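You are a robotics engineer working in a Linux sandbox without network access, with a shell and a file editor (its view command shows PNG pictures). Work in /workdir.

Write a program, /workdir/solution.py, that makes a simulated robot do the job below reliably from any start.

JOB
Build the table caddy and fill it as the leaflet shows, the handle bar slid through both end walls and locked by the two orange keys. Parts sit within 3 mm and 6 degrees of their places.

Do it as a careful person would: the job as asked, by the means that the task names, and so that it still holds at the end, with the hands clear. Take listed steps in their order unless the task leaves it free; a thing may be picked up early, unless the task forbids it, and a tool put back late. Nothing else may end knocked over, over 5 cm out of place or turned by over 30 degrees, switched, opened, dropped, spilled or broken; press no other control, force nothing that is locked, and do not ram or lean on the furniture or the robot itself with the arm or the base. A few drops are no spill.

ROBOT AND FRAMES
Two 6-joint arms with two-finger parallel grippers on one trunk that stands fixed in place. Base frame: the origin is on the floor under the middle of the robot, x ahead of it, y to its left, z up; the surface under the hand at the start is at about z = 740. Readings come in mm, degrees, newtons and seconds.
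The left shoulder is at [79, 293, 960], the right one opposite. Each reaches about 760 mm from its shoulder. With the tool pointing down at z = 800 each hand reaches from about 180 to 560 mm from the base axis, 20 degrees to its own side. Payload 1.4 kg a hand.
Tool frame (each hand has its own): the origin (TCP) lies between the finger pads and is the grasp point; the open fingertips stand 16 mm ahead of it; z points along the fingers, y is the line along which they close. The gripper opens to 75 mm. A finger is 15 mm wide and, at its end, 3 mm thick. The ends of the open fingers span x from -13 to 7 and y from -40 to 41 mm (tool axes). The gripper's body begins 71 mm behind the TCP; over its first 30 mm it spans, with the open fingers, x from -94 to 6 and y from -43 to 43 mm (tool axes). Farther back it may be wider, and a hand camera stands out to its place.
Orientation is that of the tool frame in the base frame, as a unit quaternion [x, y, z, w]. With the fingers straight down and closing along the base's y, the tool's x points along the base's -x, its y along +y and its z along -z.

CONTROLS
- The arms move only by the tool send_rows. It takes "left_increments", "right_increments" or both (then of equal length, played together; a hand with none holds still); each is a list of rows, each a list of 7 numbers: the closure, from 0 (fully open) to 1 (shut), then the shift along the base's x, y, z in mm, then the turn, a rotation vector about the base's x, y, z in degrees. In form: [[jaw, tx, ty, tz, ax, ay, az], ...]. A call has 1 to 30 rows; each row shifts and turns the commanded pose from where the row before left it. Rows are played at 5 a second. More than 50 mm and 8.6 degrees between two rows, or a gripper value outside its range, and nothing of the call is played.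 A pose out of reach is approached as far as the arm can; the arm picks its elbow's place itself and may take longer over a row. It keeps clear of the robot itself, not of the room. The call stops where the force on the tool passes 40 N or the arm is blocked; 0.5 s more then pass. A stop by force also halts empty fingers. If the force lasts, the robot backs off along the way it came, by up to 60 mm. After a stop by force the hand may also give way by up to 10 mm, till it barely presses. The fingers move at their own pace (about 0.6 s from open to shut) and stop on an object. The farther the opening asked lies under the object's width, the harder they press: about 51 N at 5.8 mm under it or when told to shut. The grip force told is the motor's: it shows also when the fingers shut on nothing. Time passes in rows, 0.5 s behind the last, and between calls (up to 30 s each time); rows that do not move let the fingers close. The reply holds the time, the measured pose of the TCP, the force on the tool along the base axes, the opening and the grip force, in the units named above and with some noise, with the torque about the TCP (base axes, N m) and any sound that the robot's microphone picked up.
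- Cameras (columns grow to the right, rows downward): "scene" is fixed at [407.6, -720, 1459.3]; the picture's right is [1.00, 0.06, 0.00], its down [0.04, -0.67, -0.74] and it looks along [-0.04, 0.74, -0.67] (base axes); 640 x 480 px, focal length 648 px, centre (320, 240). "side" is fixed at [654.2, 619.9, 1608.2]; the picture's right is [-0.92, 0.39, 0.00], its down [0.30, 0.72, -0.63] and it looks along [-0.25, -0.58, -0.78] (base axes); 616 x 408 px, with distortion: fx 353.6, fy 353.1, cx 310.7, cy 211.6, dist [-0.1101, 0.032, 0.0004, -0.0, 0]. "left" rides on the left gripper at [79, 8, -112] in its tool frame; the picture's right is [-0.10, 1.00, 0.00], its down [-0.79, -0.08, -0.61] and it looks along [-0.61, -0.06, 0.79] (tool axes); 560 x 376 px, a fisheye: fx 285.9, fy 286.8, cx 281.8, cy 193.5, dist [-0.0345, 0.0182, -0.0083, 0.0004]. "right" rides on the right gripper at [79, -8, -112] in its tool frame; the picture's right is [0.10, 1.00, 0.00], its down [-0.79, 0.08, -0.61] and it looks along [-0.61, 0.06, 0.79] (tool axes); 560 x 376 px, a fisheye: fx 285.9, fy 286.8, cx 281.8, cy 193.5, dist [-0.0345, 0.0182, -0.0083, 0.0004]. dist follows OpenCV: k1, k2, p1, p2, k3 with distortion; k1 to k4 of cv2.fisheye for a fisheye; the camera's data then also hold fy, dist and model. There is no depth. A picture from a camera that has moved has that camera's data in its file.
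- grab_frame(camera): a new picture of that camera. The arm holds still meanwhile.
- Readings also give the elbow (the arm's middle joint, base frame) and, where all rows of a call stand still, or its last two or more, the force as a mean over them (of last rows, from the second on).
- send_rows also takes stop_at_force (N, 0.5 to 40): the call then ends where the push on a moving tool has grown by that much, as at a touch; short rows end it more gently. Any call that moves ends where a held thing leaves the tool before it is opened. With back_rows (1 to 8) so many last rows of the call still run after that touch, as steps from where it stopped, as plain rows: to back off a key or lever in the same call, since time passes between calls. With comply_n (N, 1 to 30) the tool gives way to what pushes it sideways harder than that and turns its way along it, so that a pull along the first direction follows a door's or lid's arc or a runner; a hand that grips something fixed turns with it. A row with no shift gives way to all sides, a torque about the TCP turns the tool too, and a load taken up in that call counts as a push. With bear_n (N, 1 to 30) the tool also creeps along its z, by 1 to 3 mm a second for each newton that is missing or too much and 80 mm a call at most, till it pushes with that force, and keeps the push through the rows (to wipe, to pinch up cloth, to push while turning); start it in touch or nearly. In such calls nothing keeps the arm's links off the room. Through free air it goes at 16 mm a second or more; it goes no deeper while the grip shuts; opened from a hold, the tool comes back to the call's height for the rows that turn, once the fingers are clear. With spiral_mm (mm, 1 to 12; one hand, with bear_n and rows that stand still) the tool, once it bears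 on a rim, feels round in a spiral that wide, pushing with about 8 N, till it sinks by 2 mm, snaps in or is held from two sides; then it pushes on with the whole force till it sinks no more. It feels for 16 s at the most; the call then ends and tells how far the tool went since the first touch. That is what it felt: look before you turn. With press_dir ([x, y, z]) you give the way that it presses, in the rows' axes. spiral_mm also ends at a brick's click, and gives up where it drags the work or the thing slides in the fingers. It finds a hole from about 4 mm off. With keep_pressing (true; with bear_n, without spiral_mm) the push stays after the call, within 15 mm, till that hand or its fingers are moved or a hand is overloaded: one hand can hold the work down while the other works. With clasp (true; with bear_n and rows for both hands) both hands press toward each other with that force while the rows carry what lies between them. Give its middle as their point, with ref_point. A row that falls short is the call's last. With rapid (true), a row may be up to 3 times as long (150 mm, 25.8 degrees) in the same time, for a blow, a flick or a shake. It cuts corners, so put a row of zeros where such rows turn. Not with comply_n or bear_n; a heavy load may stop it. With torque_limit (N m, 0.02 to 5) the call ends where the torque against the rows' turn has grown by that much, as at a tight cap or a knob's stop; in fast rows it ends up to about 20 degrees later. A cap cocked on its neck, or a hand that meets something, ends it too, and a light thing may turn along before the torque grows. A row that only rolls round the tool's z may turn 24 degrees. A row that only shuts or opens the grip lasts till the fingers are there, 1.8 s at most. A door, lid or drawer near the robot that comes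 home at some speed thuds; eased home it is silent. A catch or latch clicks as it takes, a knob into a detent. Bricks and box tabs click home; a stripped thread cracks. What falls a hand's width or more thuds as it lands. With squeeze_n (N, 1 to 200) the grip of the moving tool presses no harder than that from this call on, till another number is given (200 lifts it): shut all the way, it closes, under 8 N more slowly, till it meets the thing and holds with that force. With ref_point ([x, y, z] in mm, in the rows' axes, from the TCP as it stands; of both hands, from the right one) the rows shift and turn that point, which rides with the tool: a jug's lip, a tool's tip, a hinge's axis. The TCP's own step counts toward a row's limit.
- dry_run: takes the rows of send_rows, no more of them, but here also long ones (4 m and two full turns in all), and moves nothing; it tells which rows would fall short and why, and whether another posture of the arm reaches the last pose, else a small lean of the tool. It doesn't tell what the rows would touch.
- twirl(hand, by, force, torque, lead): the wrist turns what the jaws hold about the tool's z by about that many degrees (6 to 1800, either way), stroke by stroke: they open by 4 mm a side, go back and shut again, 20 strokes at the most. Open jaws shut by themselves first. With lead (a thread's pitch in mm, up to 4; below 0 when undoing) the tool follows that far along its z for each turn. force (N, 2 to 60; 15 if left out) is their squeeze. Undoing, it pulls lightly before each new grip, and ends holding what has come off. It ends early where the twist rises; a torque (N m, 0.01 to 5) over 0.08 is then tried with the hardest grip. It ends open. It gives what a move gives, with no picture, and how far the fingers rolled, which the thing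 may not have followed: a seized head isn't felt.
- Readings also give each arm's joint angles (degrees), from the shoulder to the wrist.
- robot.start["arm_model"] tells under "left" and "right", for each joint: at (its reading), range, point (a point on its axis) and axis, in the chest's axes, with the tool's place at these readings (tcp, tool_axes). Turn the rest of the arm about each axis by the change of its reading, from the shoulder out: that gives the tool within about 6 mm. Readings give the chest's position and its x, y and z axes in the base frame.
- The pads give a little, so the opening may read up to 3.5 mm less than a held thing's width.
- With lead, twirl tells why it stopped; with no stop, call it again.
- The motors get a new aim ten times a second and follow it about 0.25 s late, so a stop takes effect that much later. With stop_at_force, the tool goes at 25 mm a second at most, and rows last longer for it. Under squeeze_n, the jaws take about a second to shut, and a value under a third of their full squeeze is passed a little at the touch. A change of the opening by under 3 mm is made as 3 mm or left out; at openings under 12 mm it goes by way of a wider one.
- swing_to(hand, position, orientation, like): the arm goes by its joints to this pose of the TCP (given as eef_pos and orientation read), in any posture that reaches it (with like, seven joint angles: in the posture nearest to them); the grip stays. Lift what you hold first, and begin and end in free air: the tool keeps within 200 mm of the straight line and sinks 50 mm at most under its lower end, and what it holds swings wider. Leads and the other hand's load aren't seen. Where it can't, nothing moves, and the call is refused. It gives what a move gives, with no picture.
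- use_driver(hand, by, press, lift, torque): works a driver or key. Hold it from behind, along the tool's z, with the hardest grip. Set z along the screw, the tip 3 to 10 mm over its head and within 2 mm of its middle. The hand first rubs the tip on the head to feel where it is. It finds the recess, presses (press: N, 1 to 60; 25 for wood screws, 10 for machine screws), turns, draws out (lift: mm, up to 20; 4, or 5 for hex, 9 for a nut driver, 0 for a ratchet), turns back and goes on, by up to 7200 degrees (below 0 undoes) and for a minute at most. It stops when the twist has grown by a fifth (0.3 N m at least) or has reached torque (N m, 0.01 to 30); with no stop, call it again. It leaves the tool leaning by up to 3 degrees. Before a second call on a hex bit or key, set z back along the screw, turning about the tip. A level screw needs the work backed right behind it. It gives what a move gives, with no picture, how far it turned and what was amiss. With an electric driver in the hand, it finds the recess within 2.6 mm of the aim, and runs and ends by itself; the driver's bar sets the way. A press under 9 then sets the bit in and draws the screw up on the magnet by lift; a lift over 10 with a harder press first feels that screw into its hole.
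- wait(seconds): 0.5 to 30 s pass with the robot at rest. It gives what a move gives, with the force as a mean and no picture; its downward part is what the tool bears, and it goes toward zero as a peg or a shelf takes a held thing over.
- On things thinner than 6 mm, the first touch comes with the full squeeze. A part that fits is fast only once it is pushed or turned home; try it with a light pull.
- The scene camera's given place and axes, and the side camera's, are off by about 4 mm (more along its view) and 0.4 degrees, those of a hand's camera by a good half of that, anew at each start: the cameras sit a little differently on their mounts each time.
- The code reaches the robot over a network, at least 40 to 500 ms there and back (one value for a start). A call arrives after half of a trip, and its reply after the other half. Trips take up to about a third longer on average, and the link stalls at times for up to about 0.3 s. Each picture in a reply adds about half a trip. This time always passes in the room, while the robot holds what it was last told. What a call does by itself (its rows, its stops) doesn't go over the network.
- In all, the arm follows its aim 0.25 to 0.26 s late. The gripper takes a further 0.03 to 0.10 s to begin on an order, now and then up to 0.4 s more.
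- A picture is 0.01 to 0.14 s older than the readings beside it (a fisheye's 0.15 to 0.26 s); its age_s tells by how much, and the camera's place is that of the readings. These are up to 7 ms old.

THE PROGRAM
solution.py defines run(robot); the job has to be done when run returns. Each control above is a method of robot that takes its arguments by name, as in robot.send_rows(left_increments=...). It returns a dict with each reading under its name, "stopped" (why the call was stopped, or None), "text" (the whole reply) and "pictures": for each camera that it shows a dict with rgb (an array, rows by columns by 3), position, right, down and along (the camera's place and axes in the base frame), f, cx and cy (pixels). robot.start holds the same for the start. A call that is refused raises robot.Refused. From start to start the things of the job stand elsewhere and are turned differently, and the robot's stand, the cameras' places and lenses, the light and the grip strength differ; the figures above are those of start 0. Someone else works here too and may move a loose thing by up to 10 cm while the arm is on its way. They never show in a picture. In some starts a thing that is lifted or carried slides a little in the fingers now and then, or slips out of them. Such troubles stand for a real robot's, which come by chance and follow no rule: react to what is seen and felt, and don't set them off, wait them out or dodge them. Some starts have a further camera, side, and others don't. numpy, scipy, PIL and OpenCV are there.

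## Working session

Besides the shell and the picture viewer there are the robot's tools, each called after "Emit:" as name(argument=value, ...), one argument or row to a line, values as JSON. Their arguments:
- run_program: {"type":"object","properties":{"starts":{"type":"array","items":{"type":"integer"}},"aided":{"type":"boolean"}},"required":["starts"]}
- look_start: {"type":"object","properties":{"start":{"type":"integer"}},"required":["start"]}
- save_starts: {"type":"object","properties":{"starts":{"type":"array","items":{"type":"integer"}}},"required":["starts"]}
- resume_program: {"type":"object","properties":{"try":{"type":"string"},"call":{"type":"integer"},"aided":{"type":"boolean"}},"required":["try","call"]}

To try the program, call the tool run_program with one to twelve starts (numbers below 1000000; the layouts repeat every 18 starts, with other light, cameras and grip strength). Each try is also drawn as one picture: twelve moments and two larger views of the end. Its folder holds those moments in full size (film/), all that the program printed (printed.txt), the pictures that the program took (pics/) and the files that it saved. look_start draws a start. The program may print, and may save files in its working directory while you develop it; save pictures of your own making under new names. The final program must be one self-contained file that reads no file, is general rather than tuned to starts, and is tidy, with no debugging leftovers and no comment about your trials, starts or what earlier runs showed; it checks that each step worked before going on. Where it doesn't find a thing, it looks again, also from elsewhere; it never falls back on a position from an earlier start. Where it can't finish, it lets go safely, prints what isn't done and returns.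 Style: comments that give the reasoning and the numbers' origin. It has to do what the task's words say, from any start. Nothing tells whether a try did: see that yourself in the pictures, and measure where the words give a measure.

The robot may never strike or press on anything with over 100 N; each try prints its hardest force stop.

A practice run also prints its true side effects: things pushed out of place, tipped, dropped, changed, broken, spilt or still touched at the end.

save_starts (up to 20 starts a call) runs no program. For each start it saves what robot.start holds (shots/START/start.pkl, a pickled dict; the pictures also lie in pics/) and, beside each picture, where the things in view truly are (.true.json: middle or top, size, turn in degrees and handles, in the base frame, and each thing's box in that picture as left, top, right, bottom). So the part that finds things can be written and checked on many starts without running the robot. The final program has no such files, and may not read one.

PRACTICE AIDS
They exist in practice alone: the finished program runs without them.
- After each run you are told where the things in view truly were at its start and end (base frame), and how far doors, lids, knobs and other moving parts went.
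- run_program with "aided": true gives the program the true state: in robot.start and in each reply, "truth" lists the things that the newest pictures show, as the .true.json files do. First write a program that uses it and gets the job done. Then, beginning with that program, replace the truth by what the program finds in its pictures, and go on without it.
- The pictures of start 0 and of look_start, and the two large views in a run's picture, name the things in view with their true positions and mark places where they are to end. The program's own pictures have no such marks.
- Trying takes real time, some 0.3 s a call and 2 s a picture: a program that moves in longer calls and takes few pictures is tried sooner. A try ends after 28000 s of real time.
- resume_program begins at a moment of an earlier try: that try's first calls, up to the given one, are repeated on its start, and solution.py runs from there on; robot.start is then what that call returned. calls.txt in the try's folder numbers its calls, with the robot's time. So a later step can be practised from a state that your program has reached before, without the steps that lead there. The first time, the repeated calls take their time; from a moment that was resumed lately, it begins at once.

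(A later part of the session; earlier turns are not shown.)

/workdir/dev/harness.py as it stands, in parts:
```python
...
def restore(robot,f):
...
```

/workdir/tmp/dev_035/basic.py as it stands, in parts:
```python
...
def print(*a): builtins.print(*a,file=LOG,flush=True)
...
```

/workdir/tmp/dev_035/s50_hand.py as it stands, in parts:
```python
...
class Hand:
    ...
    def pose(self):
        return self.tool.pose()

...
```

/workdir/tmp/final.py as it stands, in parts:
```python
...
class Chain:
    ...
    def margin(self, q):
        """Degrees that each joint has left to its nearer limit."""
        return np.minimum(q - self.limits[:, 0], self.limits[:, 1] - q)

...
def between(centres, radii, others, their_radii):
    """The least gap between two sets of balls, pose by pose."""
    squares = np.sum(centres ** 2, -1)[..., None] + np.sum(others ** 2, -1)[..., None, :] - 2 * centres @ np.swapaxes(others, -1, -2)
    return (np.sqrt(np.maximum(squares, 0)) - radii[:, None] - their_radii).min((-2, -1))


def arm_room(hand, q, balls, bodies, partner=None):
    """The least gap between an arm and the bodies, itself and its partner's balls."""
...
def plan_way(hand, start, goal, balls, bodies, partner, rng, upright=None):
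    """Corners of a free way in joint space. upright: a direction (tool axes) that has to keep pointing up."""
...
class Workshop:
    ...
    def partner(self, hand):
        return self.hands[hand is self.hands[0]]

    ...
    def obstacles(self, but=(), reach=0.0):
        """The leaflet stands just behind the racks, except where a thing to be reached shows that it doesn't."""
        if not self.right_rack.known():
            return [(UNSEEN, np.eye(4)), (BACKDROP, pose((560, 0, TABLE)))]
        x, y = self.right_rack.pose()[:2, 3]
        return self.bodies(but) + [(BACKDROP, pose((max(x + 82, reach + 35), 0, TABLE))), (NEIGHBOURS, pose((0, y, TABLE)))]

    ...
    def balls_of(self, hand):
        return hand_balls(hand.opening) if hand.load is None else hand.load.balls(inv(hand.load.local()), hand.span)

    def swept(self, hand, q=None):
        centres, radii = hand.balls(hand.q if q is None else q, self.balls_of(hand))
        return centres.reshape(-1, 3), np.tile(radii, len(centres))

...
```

```bash
cd /workdir && cat dev/s80_hold.py dev/s81_salvage.py
```

```text
from s75_scout import *

# ---------------------------------------------------------------- taking and carrying

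IN_HAND = np.array([1.2, 0.3, 1.2, 0.4, 1.2, 0.3])   # between the pads a part can only sit off within their plane
NUDGED = flat(0.5, 0.3)                              # how far a touch may shift the caddy
LEANING = np.array([0, 0, 0, 0.4, 0, 0])             # how far the bar may rock an end wall in its notches
SLIPPING = np.array([1.2, 0, 0, 0, 0, 0])            # how far a touch may push the bar along its slots


def squared(part, grip):
    """The pads press a part flat between them: the nearest grip for which that holds."""
    closing = unit(grip[:3, 1] * ((1, 1, 0) if part.round else (0, 1, 0)))
    r, pad = turn(np.cross(grip[:3, 1], closing)) @ grip[:3, :3], put(grip, PAD)
    return pose(pad - (pad @ closing) * closing - r @ PAD, r)


def slant(part, grip):
    """By how many degrees the fingers lean out of a sheet's plane."""
    return np.degrees(np.arcsin(abs(grip[1, 2]))) if part.slants else 0


def gripping(part, grip):
    """The tool's pose for a grip. The fingers go round a sheet that leans in its rack, but they don't lean with it."""
    tool = part.pose() @ grip
    return pose(tool[:3, 3], (part.parent.pose() @ part.anchor @ grip)[:3, :3]) if part.racked() else tool


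class Seat:
    """Where a part belongs: a pose in the axes of its host, or of the room."""

    def __init__(self, host, local):
        self.host, self.local = host, local

    def pose(self):
        return self.local if self.host is None else self.host.pose() @ self.local

    def offset(self, part):
        """How far a part is from the seat, along and about the seat's axes."""
        return np.concatenate(gap(np.eye(4), inv(self.pose()) @ part.pose()))

    def tool(self, part, shift):
        """The tool's pose that holds the part this far from the seat."""
        return self.pose() @ pose(shift) @ inv(part.local())


class Handler(Scout):
    def holder(self, part):
        return next((hand for hand in self.hands if hand.load is part), None)

    def disturb(self, doubt=NUDGED):
        """The caddy has been touched: it may have slid along, and the bar's friction may keep its end walls leaning."""
        self.base.loosen(doubt)
        if self.bar.parent is self.base:
            self.bar.loosen(SLIPPING)
        for end in self.ends:
            if self.threaded(end):
                end.loosen(LEANING)

    def threaded(self, end):
        """Whether the bar is in this end wall's slot, or just before it."""
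        if end.parent is not self.base or not self.bar.known():
            return False
        return np.all(np.abs(put(inv(self.bar.pose()) @ end.pose(), (0, 0, BAR_Z))) < (100, 8, 8))

    def seat_costs(self, hand, part, seat, grips):
        return seat_costs(hand, part, seat, grips, self.obstacles([part], seat[0, 3] + 100))

    def choose(self, part, seat):
        """The cost, the hand and the tool's pose on the part that best suit both taking and seating it."""
        options = []
        for hand in [hand for hand in self.hands if hand.load is None]:
            costs, tools = pick_costs(hand, part, part.pose(), self.obstacles([part], part.pose()[0, 3]))
            fit = np.flatnonzero(np.isfinite(costs))
            if len(fit):
                costs[fit] += self.seat_costs(hand, part, seat, part.grips[fit]).min(1)
            options.append((costs.min(), hand, tools[costs.argmin()]))
        return min(options, key=lambda option: option[0])

    def can_seat(self, part, seat):
        """Whether a part can go to its seat without a change of grip, from where it is or as it is held."""
        hand = self.holder(part)
        if hand is None:
            return np.isfinite(self.choose(part, seat.pose())[0])
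        return hand.span == part.width and np.isfinite(self.seat_costs(hand, part, seat.pose(), inv(part.local())[None]).min())

    def look_at(self, hand, part):
        """Look at a part that is to be taken. Gives its support. A sheet in its rack is seen edge on; the rack vouches for it."""
        if not part.racked():
            return self.look(hand).get(part, 1)
        rack = part.parent
        part.loosen(4 * LEANING)   # its slot lets it lean by 4 degrees
        support = self.look(hand).get(rack, 1)
        if self.view.shown.get(rack, 0) > 30:   # the arm's model is least sure at the end of its reach
            self.refit(self.view, rack, support, [flat(2.5, 0.4), flat(5, 0.8)])
        return 1

    def reach_for(self, hand, part, grip, opening, wary):
        """Bring the open fingers to a part, just clear of it. False if it turns out to be elsewhere.

        wary: a loose part has to show in the picture, else it is searched for."""
        place = part.pose()
        self.note(part.name, hand.side, grip[:3, 3], grip[:3, 2])
        hand.open(opening)
        self.go(hand, hand.solve(gripping(part, grip) @ pose((0, 0, -part.standoff))))
        if self.look_at(hand, part) < SEEN and part.parent is None and wary:
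            self.recover(part)
            return False
        return np.linalg.norm(gap(place, part.pose())[0]) < 12

    def refit(self, view, thing, support, doubts, about=None):
        """Fit a thing again with more and more doubt; a fit is kept only if it is clearly better. Gives the support."""
        for doubt in doubts:
            if support < 0.5:
                before = self.belief.x.copy(), self.belief.cov.copy()
                thing.loosen(doubt, about)
                again = self.refine(view, self.family(thing)).get(thing, 0)
                self.note("   refit", thing.name, round(support, 2), round(again, 2))
                if again > max(support + 0.2, 0.45):
                    support = again
                else:
                    self.belief.x, self.belief.cov = before
        return support

    def grasp(self, part, seat):
        """Close a hand on a part where it stands. Gives the hand."""
        if part.racked():
            part.stand_in(*part.home)
        for attempt in range(4):
            cost, hand, grip = self.choose(part, seat.pose())
            if not np.isfinite(cost):
                raise Trouble(f"no way to hold the {part.name}")
            if self.reach_for(hand, part, grip, part.opening + slant(part, grip) / 2, attempt == 0):
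                part.taken_from = part.pose()
                self.close_on(hand, part, grip)
                return hand
        raise Trouble(f"the {part.name} doesn't stay in one place")

    def ease_out(self, hand, part, grip):
        """Fingers that shut at a slant lever a tall sheet against the side of its slot, where it jams, and pull the hand along by 6 mm.

        So they shut lightly, and the hand holds against that pull while it lifts the sheet out."""
        upright = part.parent.pose() @ part.anchor
        against = 7 * np.sign(grip[1, 2]) * upright[:3, 1]
        hand.shut(10)
        self.note("   light", hand.opening, gap(upright @ grip, hand.pose())[0])
        hand.trace([shifted(upright @ grip, against + height * Z) for height in (0, 0, 3, 6, 9, 12, 15, 18)], pressed=True)
        self.note("   lifted", hand.opening, hand.force, gap(upright @ grip, hand.pose())[0])

    def close_on(self, hand, part, grip):
        """Put the open fingers round a part and shut them."""
        hand.arrive(gripping(part, grip) @ pose((0, 0, -part.standoff)), 2.0)
        if not hand.glide(gripping(part, grip), stop_at_force=20):
            raise Trouble(f"the fingers don't get round the {part.name}")
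        place = part.pose()
        self.look_at(hand, part)
        if np.linalg.norm(gap(place, part.pose())[0]) > 8:
            raise Trouble(f"the {part.name} was moved")
        hand.arrive(gripping(part, grip))
        planned, grip = grip, squared(part, inv(part.pose()) @ hand.pose())
        if part in self.ends and part.racked() and slant(part, planned) > 1:
            self.ease_out(hand, part, planned)
        hand.shut(part.force)
        self.note("   shut", hand.opening)
        if not hand.holds(part.width):
            if part.racked():
                part.lose()
            raise Trouble(f"missed the {part.name}")
        if part.round:
            grip = level(0, 0, 0, 90 - np.degrees(np.arctan2(grip[1, 1], grip[0, 1]))) @ grip
        hand.load, hand.span = part, part.width
        part.attach(hand.tool, inv(grip), EXACT).loosen(IN_HAND, hand.pose() @ pose(PAD))

    def straddle(self, hand, part, grip):
        """Lower the fingertips on both sides of a flat part's web. A finger has little room in a slot, so this may take some tries."""
        normal = part.shape.axes[:3, 2]
        up = -np.sign(normal @ grip[:3, 2]) * normal
        for _ in range(8):
            hand.arrive(part.pose() @ pose(7.5 * up) @ grip)
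            self.look(hand)
            hand.arrive(part.pose() @ pose(7.5 * up) @ grip, 0.8)
            hand.glide(part.pose() @ pose(-3.2 * up) @ grip, 3, pressed=True)
            part.loosen(NUDGED if part is self.base else free(0.7, 0.7))
            self.note("pinch", gap(grip, inv(part.pose()) @ hand.pose()))
            if gap(grip, inv(part.pose()) @ hand.pose())[0] @ up < 0:
                return
        raise Trouble(f"can't get the fingers round the {part.name}")

    def get_clear(self, hand, least=0):
        """Draw a hand straight back, or its load up (the bar out of its slots), by at least so far and until it is in free air."""
        load, tool = hand.load, hand.pose()
        if load is None:
            hand.open(max(hand.opening + 8, 14) if hand.closure == 1 else hand.opening)
            way, balls, room = -tool[:3, 2], hand_balls(hand.opening), 3
        else:
            way = load.pose()[:3, :3] @ load.way_out(inv(load.local())) if load is self.bar and any(map(self.threaded, self.ends)) else Z
            balls, room = self.balls_of(hand)[-len(load.skin):], 7   # more than a bottle's play in its cell
        tools = np.array([shifted(tool, far * way) for far in np.arange(least, 190, 4)])
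        clear = (room_at(tools, balls, self.bodies([load]))[:-1] > room) | (hand.chain.margin(hand.solve(tools[1:])).min(1) < 1)
        if least or not clear[0]:
            goal = tools[np.argmax(clear)]
            hand.glide(goal, 4, pressed=True)
            if load is not None and gap(hand.pose(), goal)[0] @ way > 12 and hand.force > 15:
                hand.relax()
                hand.load = None
                load.lose()
                raise Trouble(f"the {load.name} is stuck")

    def fetch(self, part, seat):
        """Have a part in hand, just before its seat. Gives the hand, the seat turned the best way, and the way out of it."""
        hand = self.holder(part)
        if hand is None:
            hand = self.grasp(part, seat)
            self.get_clear(hand, max(part.lift + part.taken_from[2, 3] - part.pose()[2, 3], 0))
        grip = inv(part.local())
        costs = self.seat_costs(hand, part, seat.pose(), grip[None])[0]
        if not np.isfinite(costs.min()):
            raise Trouble(f"can't reach the {part.name}'s place")
        seat, out = Seat(seat.host, seat.local @ part.turns[costs.argmin()]), part.way_out(grip)
        self.go(hand, hand.solve(seat.tool(part, (part.entry + 12) * out)))
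        return hand, seat, out

    def observe(self, hand, seat, out, far, spot=(0, 0, 0)):
        """Bring the other camera up to watch the load go in from this far; spot: where it has to fit, in the seat's axes."""
        part, place = hand.load, seat.pose()
        tools = [seat.tool(part, share * far * out) for share in (1, 0.5, 0)]
        tools = np.array(tools + [tools[-1] @ pose((0, 0, -part.standoff))])
        self.watch(hand, tools, put(place, spot), place[:3, :3] @ out, self.family(self.bar if seat.host is self.bar else self.base))

    def inspect(self, hand):
        """Look at the load from both hands. It may have slid in the fingers since the last time, which shows from the side."""
        part, pads = hand.load, hand.pose() @ pose(PAD)
        part.loosen(IN_HAND * (0.5, 0.2, 0.5, 0.2, 0.5, 0.2), pads)
        before = part.local()   # dev
        support = self.look(self.partner(hand)).get(part, 1)
        if self.view.shown.get(part, 0) > 30:
            self.refit(self.view, part, support, [IN_HAND * (size, 1, size, 1, size, 1) for size in (3, 8)], pads)
        self.look(hand)
        slid = np.concatenate(gap(inv(before) @ pose(PAD), inv(part.local()) @ pose(PAD)))   # dev
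        if np.abs(slid).max() > 1.5:   # dev
            self.note("   SLID", slid)

    def release(self, hand, host, local, doubt):
        """Let go of the load, which is taken to stand at this pose, and draw the fingers back."""
        part = hand.load
        if not part.round:   # a bottle isn't pressed down, and would be shifted by it
            hand.relax()
        hand.load = None
        hand.open(hand.span + 8)
        part.attach(host, local, doubt)
        hand.glide(hand.pose() @ pose((0, 0, -part.standoff)), 6)
        self.disturb()
from s80_hold import *

# ---------------------------------------------------------------- parts that have fallen

AWAY = pose((0, 0, -55))   # a hand this much farther back than its standoff is clear of the other one


class Salvager(Handler):
    def grip_costs(self, hand, part, seat):
        return self.seat_costs(hand, part, seat.pose(), part.grips).min(1) + part.grip_costs

    def choose_pinch(self, part, seat):
        """The hand and its pose on a part that lies flat. The other hand has to be able to seat the part."""
        place, options = part.pose(), []
        for hand in self.hands:
            costs = station_costs(hand, part, place @ part.pinches, 30 * Z, self.obstacles([part], place[0, 3] + 80), part.web_opening)
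            costs += part.pinch_costs + self.rng.random(len(costs))   # so that a second try isn't just the same
            options.append((costs.min() + self.grip_costs(self.partner(hand), part, seat).min() / 2, hand, part.pinches[costs.argmin()]))
        cost, hand, grip = min(options, key=lambda option: option[0])
        if not np.isfinite(cost):
            raise Trouble(f"no way to pick up the {part.name} as it lies")
        return hand, grip

    def pick_up(self, part, seat):
        """Pinch a part that lies flat, and lift it."""
        for attempt in range(4):
            hand, grip = self.choose_pinch(part, seat)
            if self.reach_for(hand, part, grip, part.web_opening, attempt == 0):
                break
        else:
            raise Trouble(f"the {part.name} doesn't stay in one place")
        if part.round:
            hand.arrive(part.pose() @ grip, 1.5)
        else:
            self.straddle(hand, part, grip)
        part.taken_from = part.pose()
        hand.shut(part.force)
        self.note("   shut", hand.opening)
        if not hand.holds(part.web):
            raise Trouble(f"missed the {part.name}")
        hand.load, hand.span = part, part.web
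        part.attach(hand.tool, inv(hand.pose()) @ part.pose(), EXACT)
        self.get_clear(hand, 30)
        self.sight_load(hand)

    def sight_load(self, hand):
        """A pinched part may sag. Its face is toward the hand's own camera."""
        part, pads = hand.load, hand.pose() @ pose(PAD)
        part.loosen(free(1.5, 2), pads)
        support = self.look(hand).get(part, 1)
        self.refit(self.view, part, support, [free(2, 8), free(3, 25)], pads)

    def plan_hand_over(self, giver, seat, count=8000):
        """Angles for the giver and a grip for its partner, by which that can take over the load and seat it; best first."""
        part, taker, rng = giver.load, self.partner(giver), self.rng
        costs, bodies = self.grip_costs(taker, part, seat), self.obstacles([part])
        which = rng.choice(np.argsort(costs)[:np.clip(np.isfinite(costs).sum(), 1, 16)], count)
        grips = part.turns[rng.integers(len(part.turns), size=count)] @ part.grips[which]
        tools = nudges(np.c_[rng.uniform((280, -120, 920), (450, 120, 1060), (count, 3)), np.zeros((count, 3))])
        tools[:, :3, :3] = Rotation.random(count, rng).as_matrix()
        tools = tools[giver.chain.margin(giver.solve(tools)).min(1) > 8]
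        if part.round:   # a bottle isn't to be turned on its head
            tools = tools[(tools @ part.local())[:, 2, 2] > 0]
        which, grips = which[:len(tools)], grips[:len(tools)]
        taking, back = tools @ part.local() @ grips, pose((0, 0, -part.standoff))
        giving, taking = giver.solve([tools, tools @ back]), taker.solve([taking, taking @ back, taking @ back @ AWAY])
        costs = costs[which] + strain(giver, giving).max(0) + strain(taker, taking).max(0)
        options, held, empty = [], self.balls_of(giver), hand_balls(part.opening)
        for i in np.argsort(costs)[:min(150, np.isfinite(costs).sum())]:
            (first, radii), (second, their_radii) = giver.balls(giving[0, i], hand_balls(giver.span)), taker.balls(taking[:, i], empty)
            fingers, rest = between(first, radii, second, their_radii).min(), between(first[:, radii > 15], radii[radii > 15], second, their_radii).min()
            clear = between(*self.swept(giver, giving[0, i]), second[-1], their_radii)
            room = min(arm_room(giver, giving[:, i], held, bodies).min(), arm_room(taker, taking[:, i], empty, bodies).min())
            if fingers > 5 and rest > 22 and clear > 32 and room > 20:
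                options.append((costs[i] + 10 / fingers + 30 / rest + 30 / room, giving[0, i], grips[i]))
        return [option[1:] for option in sorted(options, key=lambda option: option[0])]

    def hand_over(self, giver, seat):
        """Pass the load to the other hand, which takes it as it would from its rack."""
        part, taker = giver.load, self.partner(giver)
        options = self.plan_hand_over(giver, seat)
        if not options:
            raise Trouble(f"no way to pass the {part.name} to the other hand")
        q, grip = options[0]
        self.note("hand over", giver.side, q, grip[:3, 3], grip[:3, 2], len(options))
        self.go(giver, q)
        self.sight_load(giver)
        taker.open(part.opening + 8)
        self.go(taker, taker.solve(part.pose() @ grip @ pose((0, 0, -part.standoff)) @ AWAY))
        self.look(taker)
        self.close_on(taker, part, grip)
        giver.load = None
        giver.open(giver.span + 4.5)
        giver.glide(giver.pose() @ pose((0, 0, -part.standoff)), 4, pressed=True)
        part.loosen(2 * IN_HAND, taker.pose() @ pose(PAD))
        self.go(giver, REST)

    def bring(self, part, seat):
        """As fetch, but by way of another grip if the part lies or is held so that it can't go straight to its seat."""
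        if not self.can_seat(part, seat):
            if self.holder(part) is None:
                self.pick_up(part, seat)
            self.hand_over(self.holder(part), seat)
        return self.fetch(part, seat)
```

View /workdir/runs/038_start39/film.png

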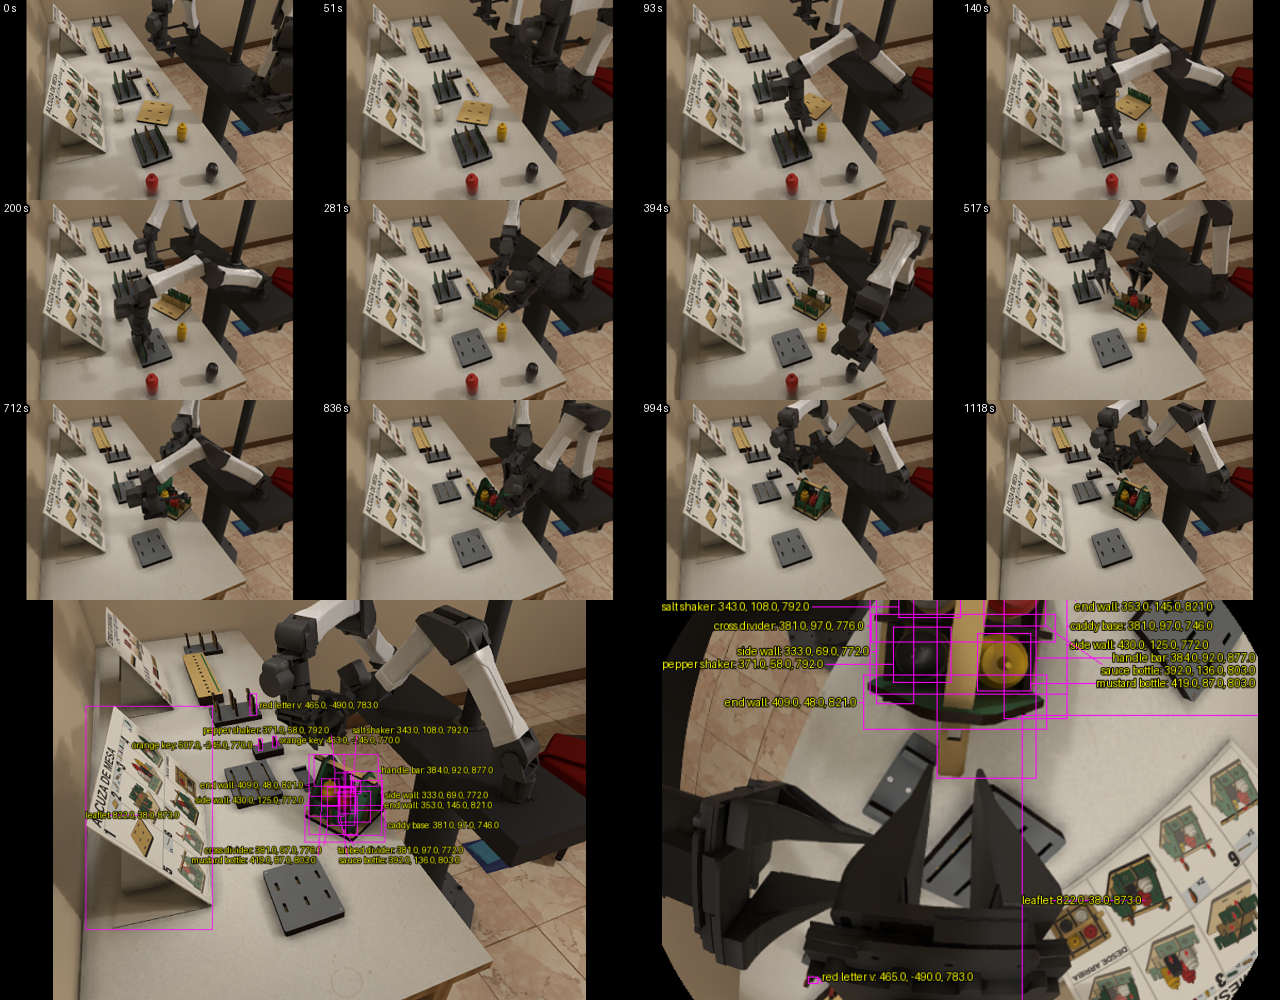

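```bash
cd /workdir && cat dev/s50_hand.py && cat > tmp/w39.py <<'E'
import sys; sys.path.insert(0,'/workdir/dev')
from harness import *
w=restore(None,'runs/038_start39/ck/529.pk')
L,R=w.hands
for h in w.hands:
    print(h.side,h.q,h.pose()[:3,3],h.opening,h.chain.margin(h.q))
print('between',between(*w.swept(L),*w.swept(R)))
for h in w.hands:
    o=w.partner(h)
    print(h.side,'room',arm_room(h,h.q,w.balls_of(h),w.obstacles([],500)),arm_room(h,h.q,w.balls_of(h),w.obstacles([],500),w.swept(o)),'rest',arm_room(h,REST,w.balls_of(h),w.obstacles([],500),w.swept(o)))
    for k in range(3):
        t=time.time(); way=plan_way(h,h.q,REST,w.balls_of(h),w.obstacles([],500),w.swept(o),w.rng); print(way and len(way),time.time()-t)
E
OMP_NUM_THREADS=1 python tmp/w39.py
```

```text
from s40_belief import *

# ---------------------------------------------------------------- moving an arm

WIDE = 75.0   # the gripper's full opening
# Friction holds each joint still until its aim is about this many degrees ahead.
STICTION = np.array([0.06, 0.24, 0.1, 0.46, 0.46, 0.55])


class Trouble(Exception):
    """A step can't go on as planned."""


class Hand:
    """One arm with its gripper and camera. Poses are true ones; q are angles as the robot reads them."""

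    def __init__(self, robot, belief, side):
        start = robot.start
        self.robot, self.side = robot, side
        self.chain = Chain(start["arm_model"][side], start["chest position"])
        self.arm, self.tool = Linkage(belief, self.chain), Frame(belief)
        self.aim, self.closure = read_pose(start, side), 0.0
        self.load, self.span = None, None   # the part in hand, and its width between the pads
        self.lens = View(start["pictures"][side])
        self.camera = Frame(belief).attach(self.tool, inv(self.aim) @ self.lens.told, free(2.5, 0.3))
        self.tips = [Frame(belief, "fingertip", fingertip(sign)) for sign in (1, -1)]
        self.read(start)

    def read(self, reply):
        self.q = self.chain.read(read_pose(reply, self.side), reply[self.side + "_joint angles"])
        self.opening, self.force = reply[self.side + "_gripper_width"], np.linalg.norm(reply[self.side + "_contact_force"])
        self.arm.read(self.q)
        self.tool.attach(self.arm, np.eye(4), free(0.12, 0.06))   # the readings' noise

    def pose(self):
        return self.tool.pose()

    def solve(self, tools):
        return self.arm.solve(np.asarray(tools) @ inv(self.tool.local()))

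    def holds(self, width):
        """The pads give, so the opening reads up to 3.5 mm less than a held thing's width."""
        return -4.5 < self.opening - width < 1.5

    def balls(self, q, extra):
        """Centres and radii of balls that cover the arm: `extra` (in tool axes) first, then eleven for the links."""
        tool, joint, axis = self.arm.place(np.atleast_2d(q))
        upper, fore = joint[:, 2] - joint[:, 1], joint[:, 3] - joint[:, 2]
        back = unit(np.cross(fore, axis[:, 2]))   # the forearm's housing lies to this side of its axis
        links = [(joint[:, 4], 42), (joint[:, 4] - 52 * axis[:, 4], 44), (joint[:, 3], 44)]
        links += [(joint[:, 2] + share * fore + 50 * (1 - share) * back, radius) for share, radius in ((0.75, 42), (0.5, 42), (0.25, 74))]
        links += [(joint[:, 2] + 20 * back, 66)] + [(joint[:, 1] + share * upper, 40) for share in (0.75, 0.5, 0.25, 0)]
        centres, radii = zip(*links)
        return np.concatenate([put_all(tool, extra[:, :3]), np.stack(centres, 1)], 1), np.r_[extra[:, 3], radii]

    def send(self, aims, **options):
        """Play commanded poses, one a row. True if all of them ran."""
        for first in range(0, len(aims), 30):
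            rows, aim = [], self.aim
            for goal in aims[first:first + 30]:   # the robot rounds each row to a tenth, so the rest goes into the next one
                shift, spin = np.round(gap(aim, goal), 1)
                aim = pose(aim[:3, 3] + shift, turn(np.radians(spin)) @ aim[:3, :3])
                rows.append([round(self.closure, 2), *shift.tolist(), *spin.tolist()])
            reply = self.robot.send_rows(**{self.side + "_increments": rows}, **options)
            self.read(reply)
            ran = not reply["stopped"] and not any("out of reach" in key for key in reply)
            self.aim = aim if ran else read_pose(reply, self.side)   # the robot goes on from where it got to
            if self.load is not None and not self.holds(self.span):
                part, self.load = self.load, None
                part.lose()
                raise Trouble(f"the {part.name} slipped out of the fingers")
            if not ran:
                return False
        return True

    def follow(self, path, rest=1, pressed=False, **options):
        """Go through these angles, one set a row, each joint's aim leading by its friction."""
        way, aims = np.clip((self.chain.solve(self.aim) - self.q) / STICTION, -1, 1), []
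        for before, q in zip([self.q] + list(path), path):
            way = np.clip(way + (q - before) / 0.12, -1, 1)
            aims.append(q + way * STICTION)
        poses = [self.aim]
        for aim in self.chain.place(np.array(aims + aims[-1:] * rest))[0]:   # no row may be longer than 50 mm or 8.6 degrees
            last, (shift, spin) = poses[-1], gap(poses[-1], aim)
            count = int(max(np.linalg.norm(shift) / 48, np.linalg.norm(spin) / 8.3)) + 1
            poses += [blend(last, aim, (i + 1) / count) for i in range(count)]
        ran = self.send(poses[1:], **options)
        self.trail(way, path[-1], pressed, ran)
        if ran and not pressed and self.force < 8:
            self.learn(path[-1])
        return ran

    def learn(self, goal):
        """A miss in free air is up to 3 mm of chance, and for the rest sag or a commanded pose that isn't where it was thought.

        The robot moves that pose without a word when it has to keep clear of itself, so a large miss counts nearly in full."""
        shift, spin = gap(*self.chain.place(np.array([self.q, goal]))[0])
        large = soft(np.linalg.norm(shift), 3, 7)
        self.aim = pose(self.aim[:3, 3] - (0.12 + 0.55 * large) * np.clip(shift, -5, 5), turn(np.radians(-0.12 * spin)) @ self.aim[:3, :3])

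    def trace(self, tools, **options):
        path = self.solve(tools)
        if np.any(self.chain.margin(path) < [0, 0, -5, 0, 0, 0]):
            raise Trouble(f"the {self.side} hand can't reach")
        return self.follow(path, **options)

    def glide(self, goal, pace=8.0, **options):
        """A straight line at `pace` mm a row, slower at its end."""
        now = self.pose()
        shift, spin = gap(now, goal)
        count = int(max(np.linalg.norm(shift) / pace, np.linalg.norm(spin) / (pace / 3)) * 1.3) + 1
        shares = np.sin(np.pi / 2 * np.arange(1, count + 1) / count)
        return self.trace([blend(now, goal, share) for share in shares], **options)

    def arrive(self, goal, within=1.0, pace=8.0):
        """Go straight to a pose in free air and correct what friction left over."""
        misses = []
        for _ in range(3):
            shift, spin = gap(self.pose(), goal)
            if np.linalg.norm(shift) < within and np.linalg.norm(spin) < 0.5 * within:
                return
            misses.append(shift)
            # friction doesn't leave 4 mm twice running and the same way
            if (len(misses) > 2 and min(unit(shift) @ miss for miss in misses[1:]) > 4) or not self.glide(goal, pace):
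                raise Trouble(f"the {self.side} hand ran into something")

    def travel(self, corners):
        """Follow straight lines in joint space, slowing down at each corner."""
        path = []
        for a, b in zip([self.q] + corners, corners):
            tools = self.chain.place(np.linspace(a, b, 9))[0]
            steps = np.array([[np.linalg.norm(part) for part in gap(p, n)] for p, n in zip(tools, tools[1:])])
            rows = max(8 * np.max(steps / (32, 7)), np.abs(b - a).max() / 7)   # 160 mm and 35 degrees a second
            speed = np.minimum(1, (np.minimum(np.arange(int(rows) + 3), np.arange(int(rows) + 3)[::-1]) + 1) / 3)
            path += list(a + (b - a) * (np.cumsum(speed) / speed.sum())[:, None])
        if not self.follow(path):
            raise Trouble(f"the {self.side} hand was stopped on its way")

    def relax(self):
        """Stop pushing: aim at where the arm is."""
        self.send([self.chain.place(self.q)[0]] * 2)

    def open(self, width):
        self.closure = 1 - width / WIDE
        self.send([self.aim] * 2)

    def shut(self, force=200):
        self.closure = 1.0
        self.send([self.aim] * 4, squeeze_n=force)
left [-65.74  40.99  87.64   3.6  -77.93 -73.28] [409.43 -84.88 881.45] 38.8 [107.27  77.03  73.58  77.83  10.07  44.73]
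right [34.09 47.98 37.5  91.36 -8.09 96.27] [424.55  21.39 920.6 ] 24.0 [138.89  70.02  31.5   10.42  79.92  21.72]
between 55.056937964648725
left room [51.31] [40.06] rest [60.]
None 14.857750654220581
None 13.912418842315674
None 14.759403944015503
right room [23.92] [23.92] rest [60.]
2 0.09715676307678223
2 0.09729981422424316
2 0.1601865291595459
```

```bash
cd /workdir && sed -n 318,395p runs/038_start31/log.txt | cut -c1-200; ls runs/038_start31/ck
```

```text
[533 866s]   look r leftra:98 rightr:100 keyblo:94 base:90 sidewa:65 tabbed:68 sidewa:54 crossd:50 endwal:75 saltsh:44 sauceb:70 mustar:57 handle:98 key:30 key:69 
[536 870s] gate 48 [ 0.01 -1.26 52.13 -0.21 -0.17 -0.12] [ 1.1   0.14 43.12  0.12 -0.12  0.1 ] F [0.0, -0.3, 0.1]
[541 875s]   look l leftra:100 rightr:88 keyblo:100 base:93 sidewa:54 tabbed:86 sidewa:97 crossd:46 endwal:68 saltsh:33 pepper:25 sauceb:75 mustar:38 key:45 endwal:76 
[543 878s]   look r leftra:98 rightr:100 keyblo:99 base:94 sidewa:82 tabbed:73 sidewa:55 crossd:46 endwal:78 saltsh:44 pepper:18 sauceb:46 mustar:80 handle:100 key:30 key:75 
[544 881s] gate 26 [ 0.2  -0.33 30.3   0.05  0.17  0.03] [-0.23  1.1  20.96  0.24  0.12  0.12] F [0.6, 0.1, 2.0]
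[545 884s] home [-0.67  1.04 -2.08  0.3   0.24 -0.08] F [-1.8, -0.3, 7.3]
[550 890s]   look l leftra:100 rightr:83 keyblo:100 base:94 sidewa:63 tabbed:85 crossd:60 endwal:69 saltsh:35 pepper:17 mustar:33 handle:94 key:41 sidewa:100 endwal:81 sauceb:80 
[552 892s]   look r leftra:93 rightr:98 keyblo:98 base:85 sidewa:48 tabbed:56 sidewa:68 crossd:38 endwal:82 saltsh:51 pepper:55 sauceb:63 mustar:66 handle:98 key:35 key:83 
[552 892s] checked end wall [ 0.1  -0.17 -0.34 -0.09  0.18  0.12]
[552 892s] TRUE  
[552 892s] CHECKPOINT 552 end wall
[552 892s] end wall right [  5.22  -1.74 121.35] [-0.52  0.17 -0.84]
[557 908s]   look r rightr:93 keyblo:100 base:100 tabbed:88 sidewa:82 endwal:86 handle:89 key:94 endwal:88 
[561 913s]   look r rightr:94 keyblo:100 base:100 sidewa:94 endwal:90 handle:99 key:95 endwal:92 
[565 920s]    light 9.0 [-3.36  0.49  1.01]
[566 923s]    lifted 8.5 6.168468205316454 [ 2.84 -0.62 19.08]
[567 924s]    shut 8.5
[567 924s] TROUBLE missed the end wall
[591 965s] CHECKPOINT 591 views
[591 965s] TRUTH 
[591 965s]    guess end wall [ 616.35 -221.36  750.58] 92 0.66
[591 965s]    guess end wall [ 616.32 -208.58  751.97] -91 0.66
[591 965s]    guess end wall [ 622.02 -279.58  823.31] 71 0.15
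[591 965s]    guess end wall [ 624.47 -149.9   808.23] 73 0.12
[591 965s]    guess end wall [ 628.8  -273.52  805.94] -175 0.14
[591 965s]    guess end wall [ 635.84 -202.21  873.53] 84 0.07
[591 965s]    guess end wall [ 618.62 -222.64  875.9 ] -93 0.07
[591 965s]    guess end wall [ 674.23 -155.36  813.08] 144 0.2
[591 965s] FOUND end wall no truth
[591 965s] end wall right [  5.22  -1.74 121.35] [-0.52  0.17 -0.84]
[595 986s]   look r rightr:90 keyblo:100 base:99 tabbed:92 sidewa:88 endwal:86 handle:88 key:88 endwal:38 
[598 991s]   look r rightr:96 keyblo:100 base:100 sidewa:94 endwal:87 handle:96 key:97 endwal:34 
[602 998s]    light 9.0 [-2.07  0.61 -1.5 ]
[603 1001s]    lifted 6.0 2.2561028345356955 [ 5.14 -1.87 18.24]
[604 1002s]    shut 5.5
[610 1024s]   look l leftra:100 rightr:85 base:98 sidewa:78 tabbed:78 sidewa:75 saltsh:18 sauceb:16 endwal:88 
[612 1026s]   look r leftra:88 rightr:89 keyblo:100 base:96 sidewa:69 tabbed:0 sidewa:60 crossd:63 endwal:85 endwal:90 pepper:34 sauceb:100 mustar:60 handle:94 key:90 key:33 
[612 1026s]    SLID [-0.05  0.06  1.74  0.06  1.73  0.13]
[617 1033s]   look l leftra:100 rightr:57 base:95 sidewa:71 tabbed:83 sidewa:76 saltsh:0 sauceb:0 endwal:83 
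[619 1035s]   look r leftra:90 rightr:93 keyblo:100 base:94 sidewa:43 tabbed:0 sidewa:55 crossd:60 endwal:90 endwal:83 pepper:17 sauceb:53 mustar:53 handle:93 key:100 key:31 
[623 1041s] gate 48 [ 1.56  0.98 50.63  0.17 -0.13  0.1 ] [-0.72  1.22 41.88 -0.11 -0.05 -0.12] F [0.8, 1.7, 0.3]
[627 1044s]   look l leftra:100 rightr:100 base:98 sidewa:54 tabbed:87 sidewa:86 saltsh:0 endwal:81 sauceb:12 
[629 1046s]   look r leftra:65 rightr:93 keyblo:100 base:95 sidewa:47 tabbed:3 sidewa:59 crossd:66 endwal:90 endwal:86 pepper:25 sauceb:46 mustar:54 handle:95 key:100 key:32 
[630 1049s] gate 26 [ 0.89 -0.12 30.21  0.03 -0.11  0.12] [ 0.88  0.44 20.4   0.01 -0.09  0.11] F [0.4, -1.0, 1.1]
[631 1052s] home [-1.17  1.6  -1.77 -0.01  0.08 -0.05] F [-1.0, -1.3, 4.6]
[636 1058s]   look l leftra:100 rightr:96 keyblo:100 base:97 sidewa:100 tabbed:97 sidewa:92 key:43 endwal:82 
[638 1060s]   look r leftra:87 rightr:98 keyblo:97 base:95 sidewa:54 tabbed:29 sidewa:70 crossd:67 endwal:89 endwal:69 saltsh:100 pepper:41 sauceb:50 mustar:64 handle:87 key:36 key:56 
[638 1060s] checked end wall [-0.09  0.33 -0.28  0.09  0.03 -0.03]
[638 1060s] TRUE  
[638 1060s] CHECKPOINT 638 end wall
[638 1060s] handle bar right [85.76 -0.   10.11] [-0.28  0.   -0.96]
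[642 1070s]   look r rightr:35 keyblo:71 base:89 sidewa:75 endwal:100 handle:76 key:100 key:100 
[645 1074s]   look r rightr:39 keyblo:35 base:82 handle:76 key:100 key:100 
[647 1077s]    shut 15.0
[649 1082s] STOPPED stopped in row 7 (right hand): the held thing left the tool; the commanded pose is now the measured one
[649 1082s] TROUBLE the handle bar slipped out of the fingers
[673 1121s] CHECKPOINT 673 views
[673 1121s] TRUTH 
[673 1121s]    guess handle bar [ 383.79 -207.51  741.03] -87 0.8
[673 1121s]    guess handle bar [ 383.69 -209.84  741.54] 93 0.76
[673 1121s]    guess handle bar [ 382.67 -209.7   744.81] 92 0.69
[673 1121s] FOUND handle bar no truth
[673 1121s] handle bar right [-69.7   -0.    15.86] [-0.34  0.   -0.94]
[677 1138s]   look r leftra:98 rightr:100 base:100 tabbed:93 endwal:100 handle:97 
[682 1143s]   look r leftra:97 rightr:100 base:89 tabbed:100 endwal:93 handle:97 
[683 1146s] pinch (array([ 1.15, -0.93, -1.82]), array([-0.35, -0.13, -0.33]))
[684 1147s]    shut 14.8
[687 1151s]   look r leftra:97 rightr:100 base:91 endwal:94 handle:100 
[687 1151s] TROUBLE no way to pass the handle bar to the other hand
[689 1156s] TROUBLE no way to pass the handle bar to the other hand F [0.2, -0.1, -1.3]
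[691 1159s] TROUBLE no way to pass the handle bar to the other hand F [1.2, 0.7, -1.2]
[693 1162s] TROUBLE no way to pass the handle bar to the other hand F [1.0, 0.5, -0.8]
[695 1165s] TROUBLE no way to pass the handle bar to the other hand F [0.4, -0.3, -1.3]
[697 1168s] TROUBLE no way to pass the handle bar to the other hand F [1.1, 0.7, -1.4]
[703 1182s] real 1207 s
143.pk
178.pk
20.pk
214.pk
255.pk
340.pk
36.pk
436.pk
471.pk
506.pk
552.pk
591.pk
638.pk
673.pk
views591.pk
views673.pk
```

View /workdir/runs/038_start31/film.png

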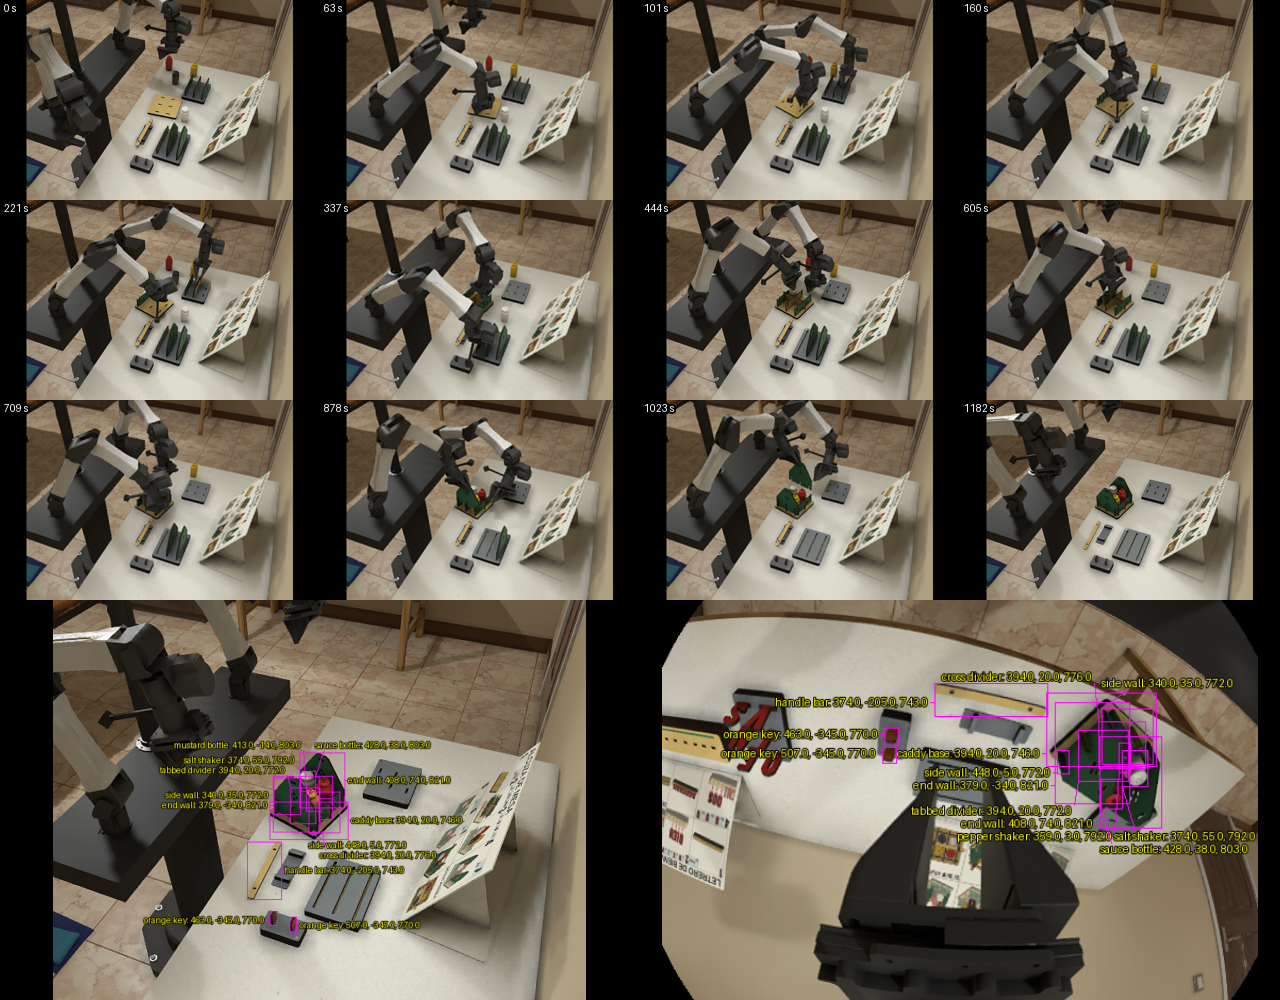

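```bash
cd /workdir && grep -H -B3 -A3 " light " runs/03[5-8]*/log.txt | grep -v "look" | cut -c1-200; grep -c TROUBLE runs/038*/log.txt; grep TROUBLE runs/038_start{24,35}/log.txt; cat tmp/res.py; cat tmp/fk2.py
```

```text
runs/035_start13/log.txt-[560 0s] end wall right [-10.67  -1.74 110.54] [-0.63  0.17 -0.75]
runs/035_start13/log.txt:[570 893s]    light 8.3 [-4.7   0.4  -0.43]
runs/035_start13/log.txt-[571 896s]    lifted 5.9 3.3793490497431606 [ 3.15 -2.04 15.92]
runs/035_start13/log.txt-[572 898s]    shut 5.4
--
runs/038_start31/log.txt-[552 892s] end wall right [  5.22  -1.74 121.35] [-0.52  0.17 -0.84]
runs/038_start31/log.txt:[565 920s]    light 9.0 [-3.36  0.49  1.01]
runs/038_start31/log.txt-[566 923s]    lifted 8.5 6.168468205316454 [ 2.84 -0.62 19.08]
runs/038_start31/log.txt-[567 924s]    shut 8.5
runs/038_start31/log.txt-[567 924s] TROUBLE missed the end wall
--
runs/038_start31/log.txt-[591 965s] end wall right [  5.22  -1.74 121.35] [-0.52  0.17 -0.84]
runs/038_start31/log.txt:[602 998s]    light 9.0 [-2.07  0.61 -1.5 ]
runs/038_start31/log.txt-[603 1001s]    lifted 6.0 2.2561028345356955 [ 5.14 -1.87 18.24]
runs/038_start31/log.txt-[604 1002s]    shut 5.5
--
runs/038_start35/log.txt-[399 670s] end wall right [  8.92  -1.22 117.35] [-0.89  0.12 -0.44]
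runs/038_start35/log.txt:[411 693s]    light 7.4 [-2.52  0.52  1.71]
runs/038_start35/log.txt-[412 696s]    lifted 7.1 6.599242380758567 [ 1.17 -0.1  11.92]
runs/038_start35/log.txt-[413 697s]    shut 7.1
--
runs/038_start39/log.txt-[393 739s] end wall right [ -8.77  -1.22 108.55] [-0.82  0.12 -0.56]
runs/038_start39/log.txt:[406 767s]    light 7.0 [-4.14  1.5  -0.04]
runs/038_start39/log.txt-[407 770s]    lifted 6.0 4.162931659299729 [ 5.34 -1.68 19.5 ]
runs/038_start39/log.txt-[408 772s]    shut 5.5
runs/038_start24/log.txt:0
runs/038_start31/log.txt:8
runs/038_start35/log.txt:0
runs/038_start39/log.txt:7
import sys; sys.path.insert(0,'/workdir/dev')
from harness import *
CK={13:'/workdir/runs/032_start13/ck/560.pk',16:'/workdir/runs/032_start16/ck/545.pk'}
@main
def run(robot):
    w=restore(robot,CK[start_no()]); del w.todo[0]
    while w.todo:
        w.persist(w.fit,*w.todo[0]); w.mark(w.todo[0][0].name); del w.todo[0]
    w.withdraw()
"""fallen parts in the kinematic stand-in: python tmp/fk2.py layout seed steps..."""
import sys; sys.path[:0]=['/workdir/dev','/workdir/tmp']
from fake import *
import copy
s,seed=int(sys.argv[1]),int(sys.argv[2])
w=make(s); w.survey()
while not w.place_base(): pass
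rng=np.random.default_rng(seed)
for k,(part,local) in enumerate(w.steps()):
    if str(k) in sys.argv[3:]:
      home=part.pose()
      for rep in range(2):
        for h in w.hands: h.load=None; setq(h,REST)
        for t in range(2000):
            at=home[:2,3]+rng.random()*(w.base.pose()[:2,3]-home[:2,3])+rng.normal(0,40+t/10,2)
            lying=pose(r=rot(Y,90)) if part.round else inv(part.shape.axes)
            place=level(*at,0,rng.uniform(0,360))@lying@pose(-put(part.shape.axes,part.shape.box.mean(0)))
            place[2,3]+=TABLE-put(place@part.shape.axes,part.shape.corners)[:,2].min()
            if room_at(place,part.skin,w.obstacles([part]))[0]>0.5 and at[0]>w.front+20: break
        part.attach(None,place,free(1,1)); S.out=[]; t0=time.time(); S.rows=0
        try: w.fit(part,local); res='ok'
        except Trouble as e: res='FAILED %s'%e
        print(s,k,part.name,np.round(at),'base',np.round(w.base.pose()[:2,3]),res,'cpu %.0f robot %.0f'%(time.time()-t0,S.rows/5),flush=True)
        for o in dict.fromkeys(S.out): print('    ',o[:150],flush=True)
    for h in w.hands: h.load=None
    if part in w.keys: part.attach(w.bar,level(np.sign(local[0,3])*KEY_X,0,3,90),SEATED)
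    else: part.attach(w.base,local,SEATED)
```

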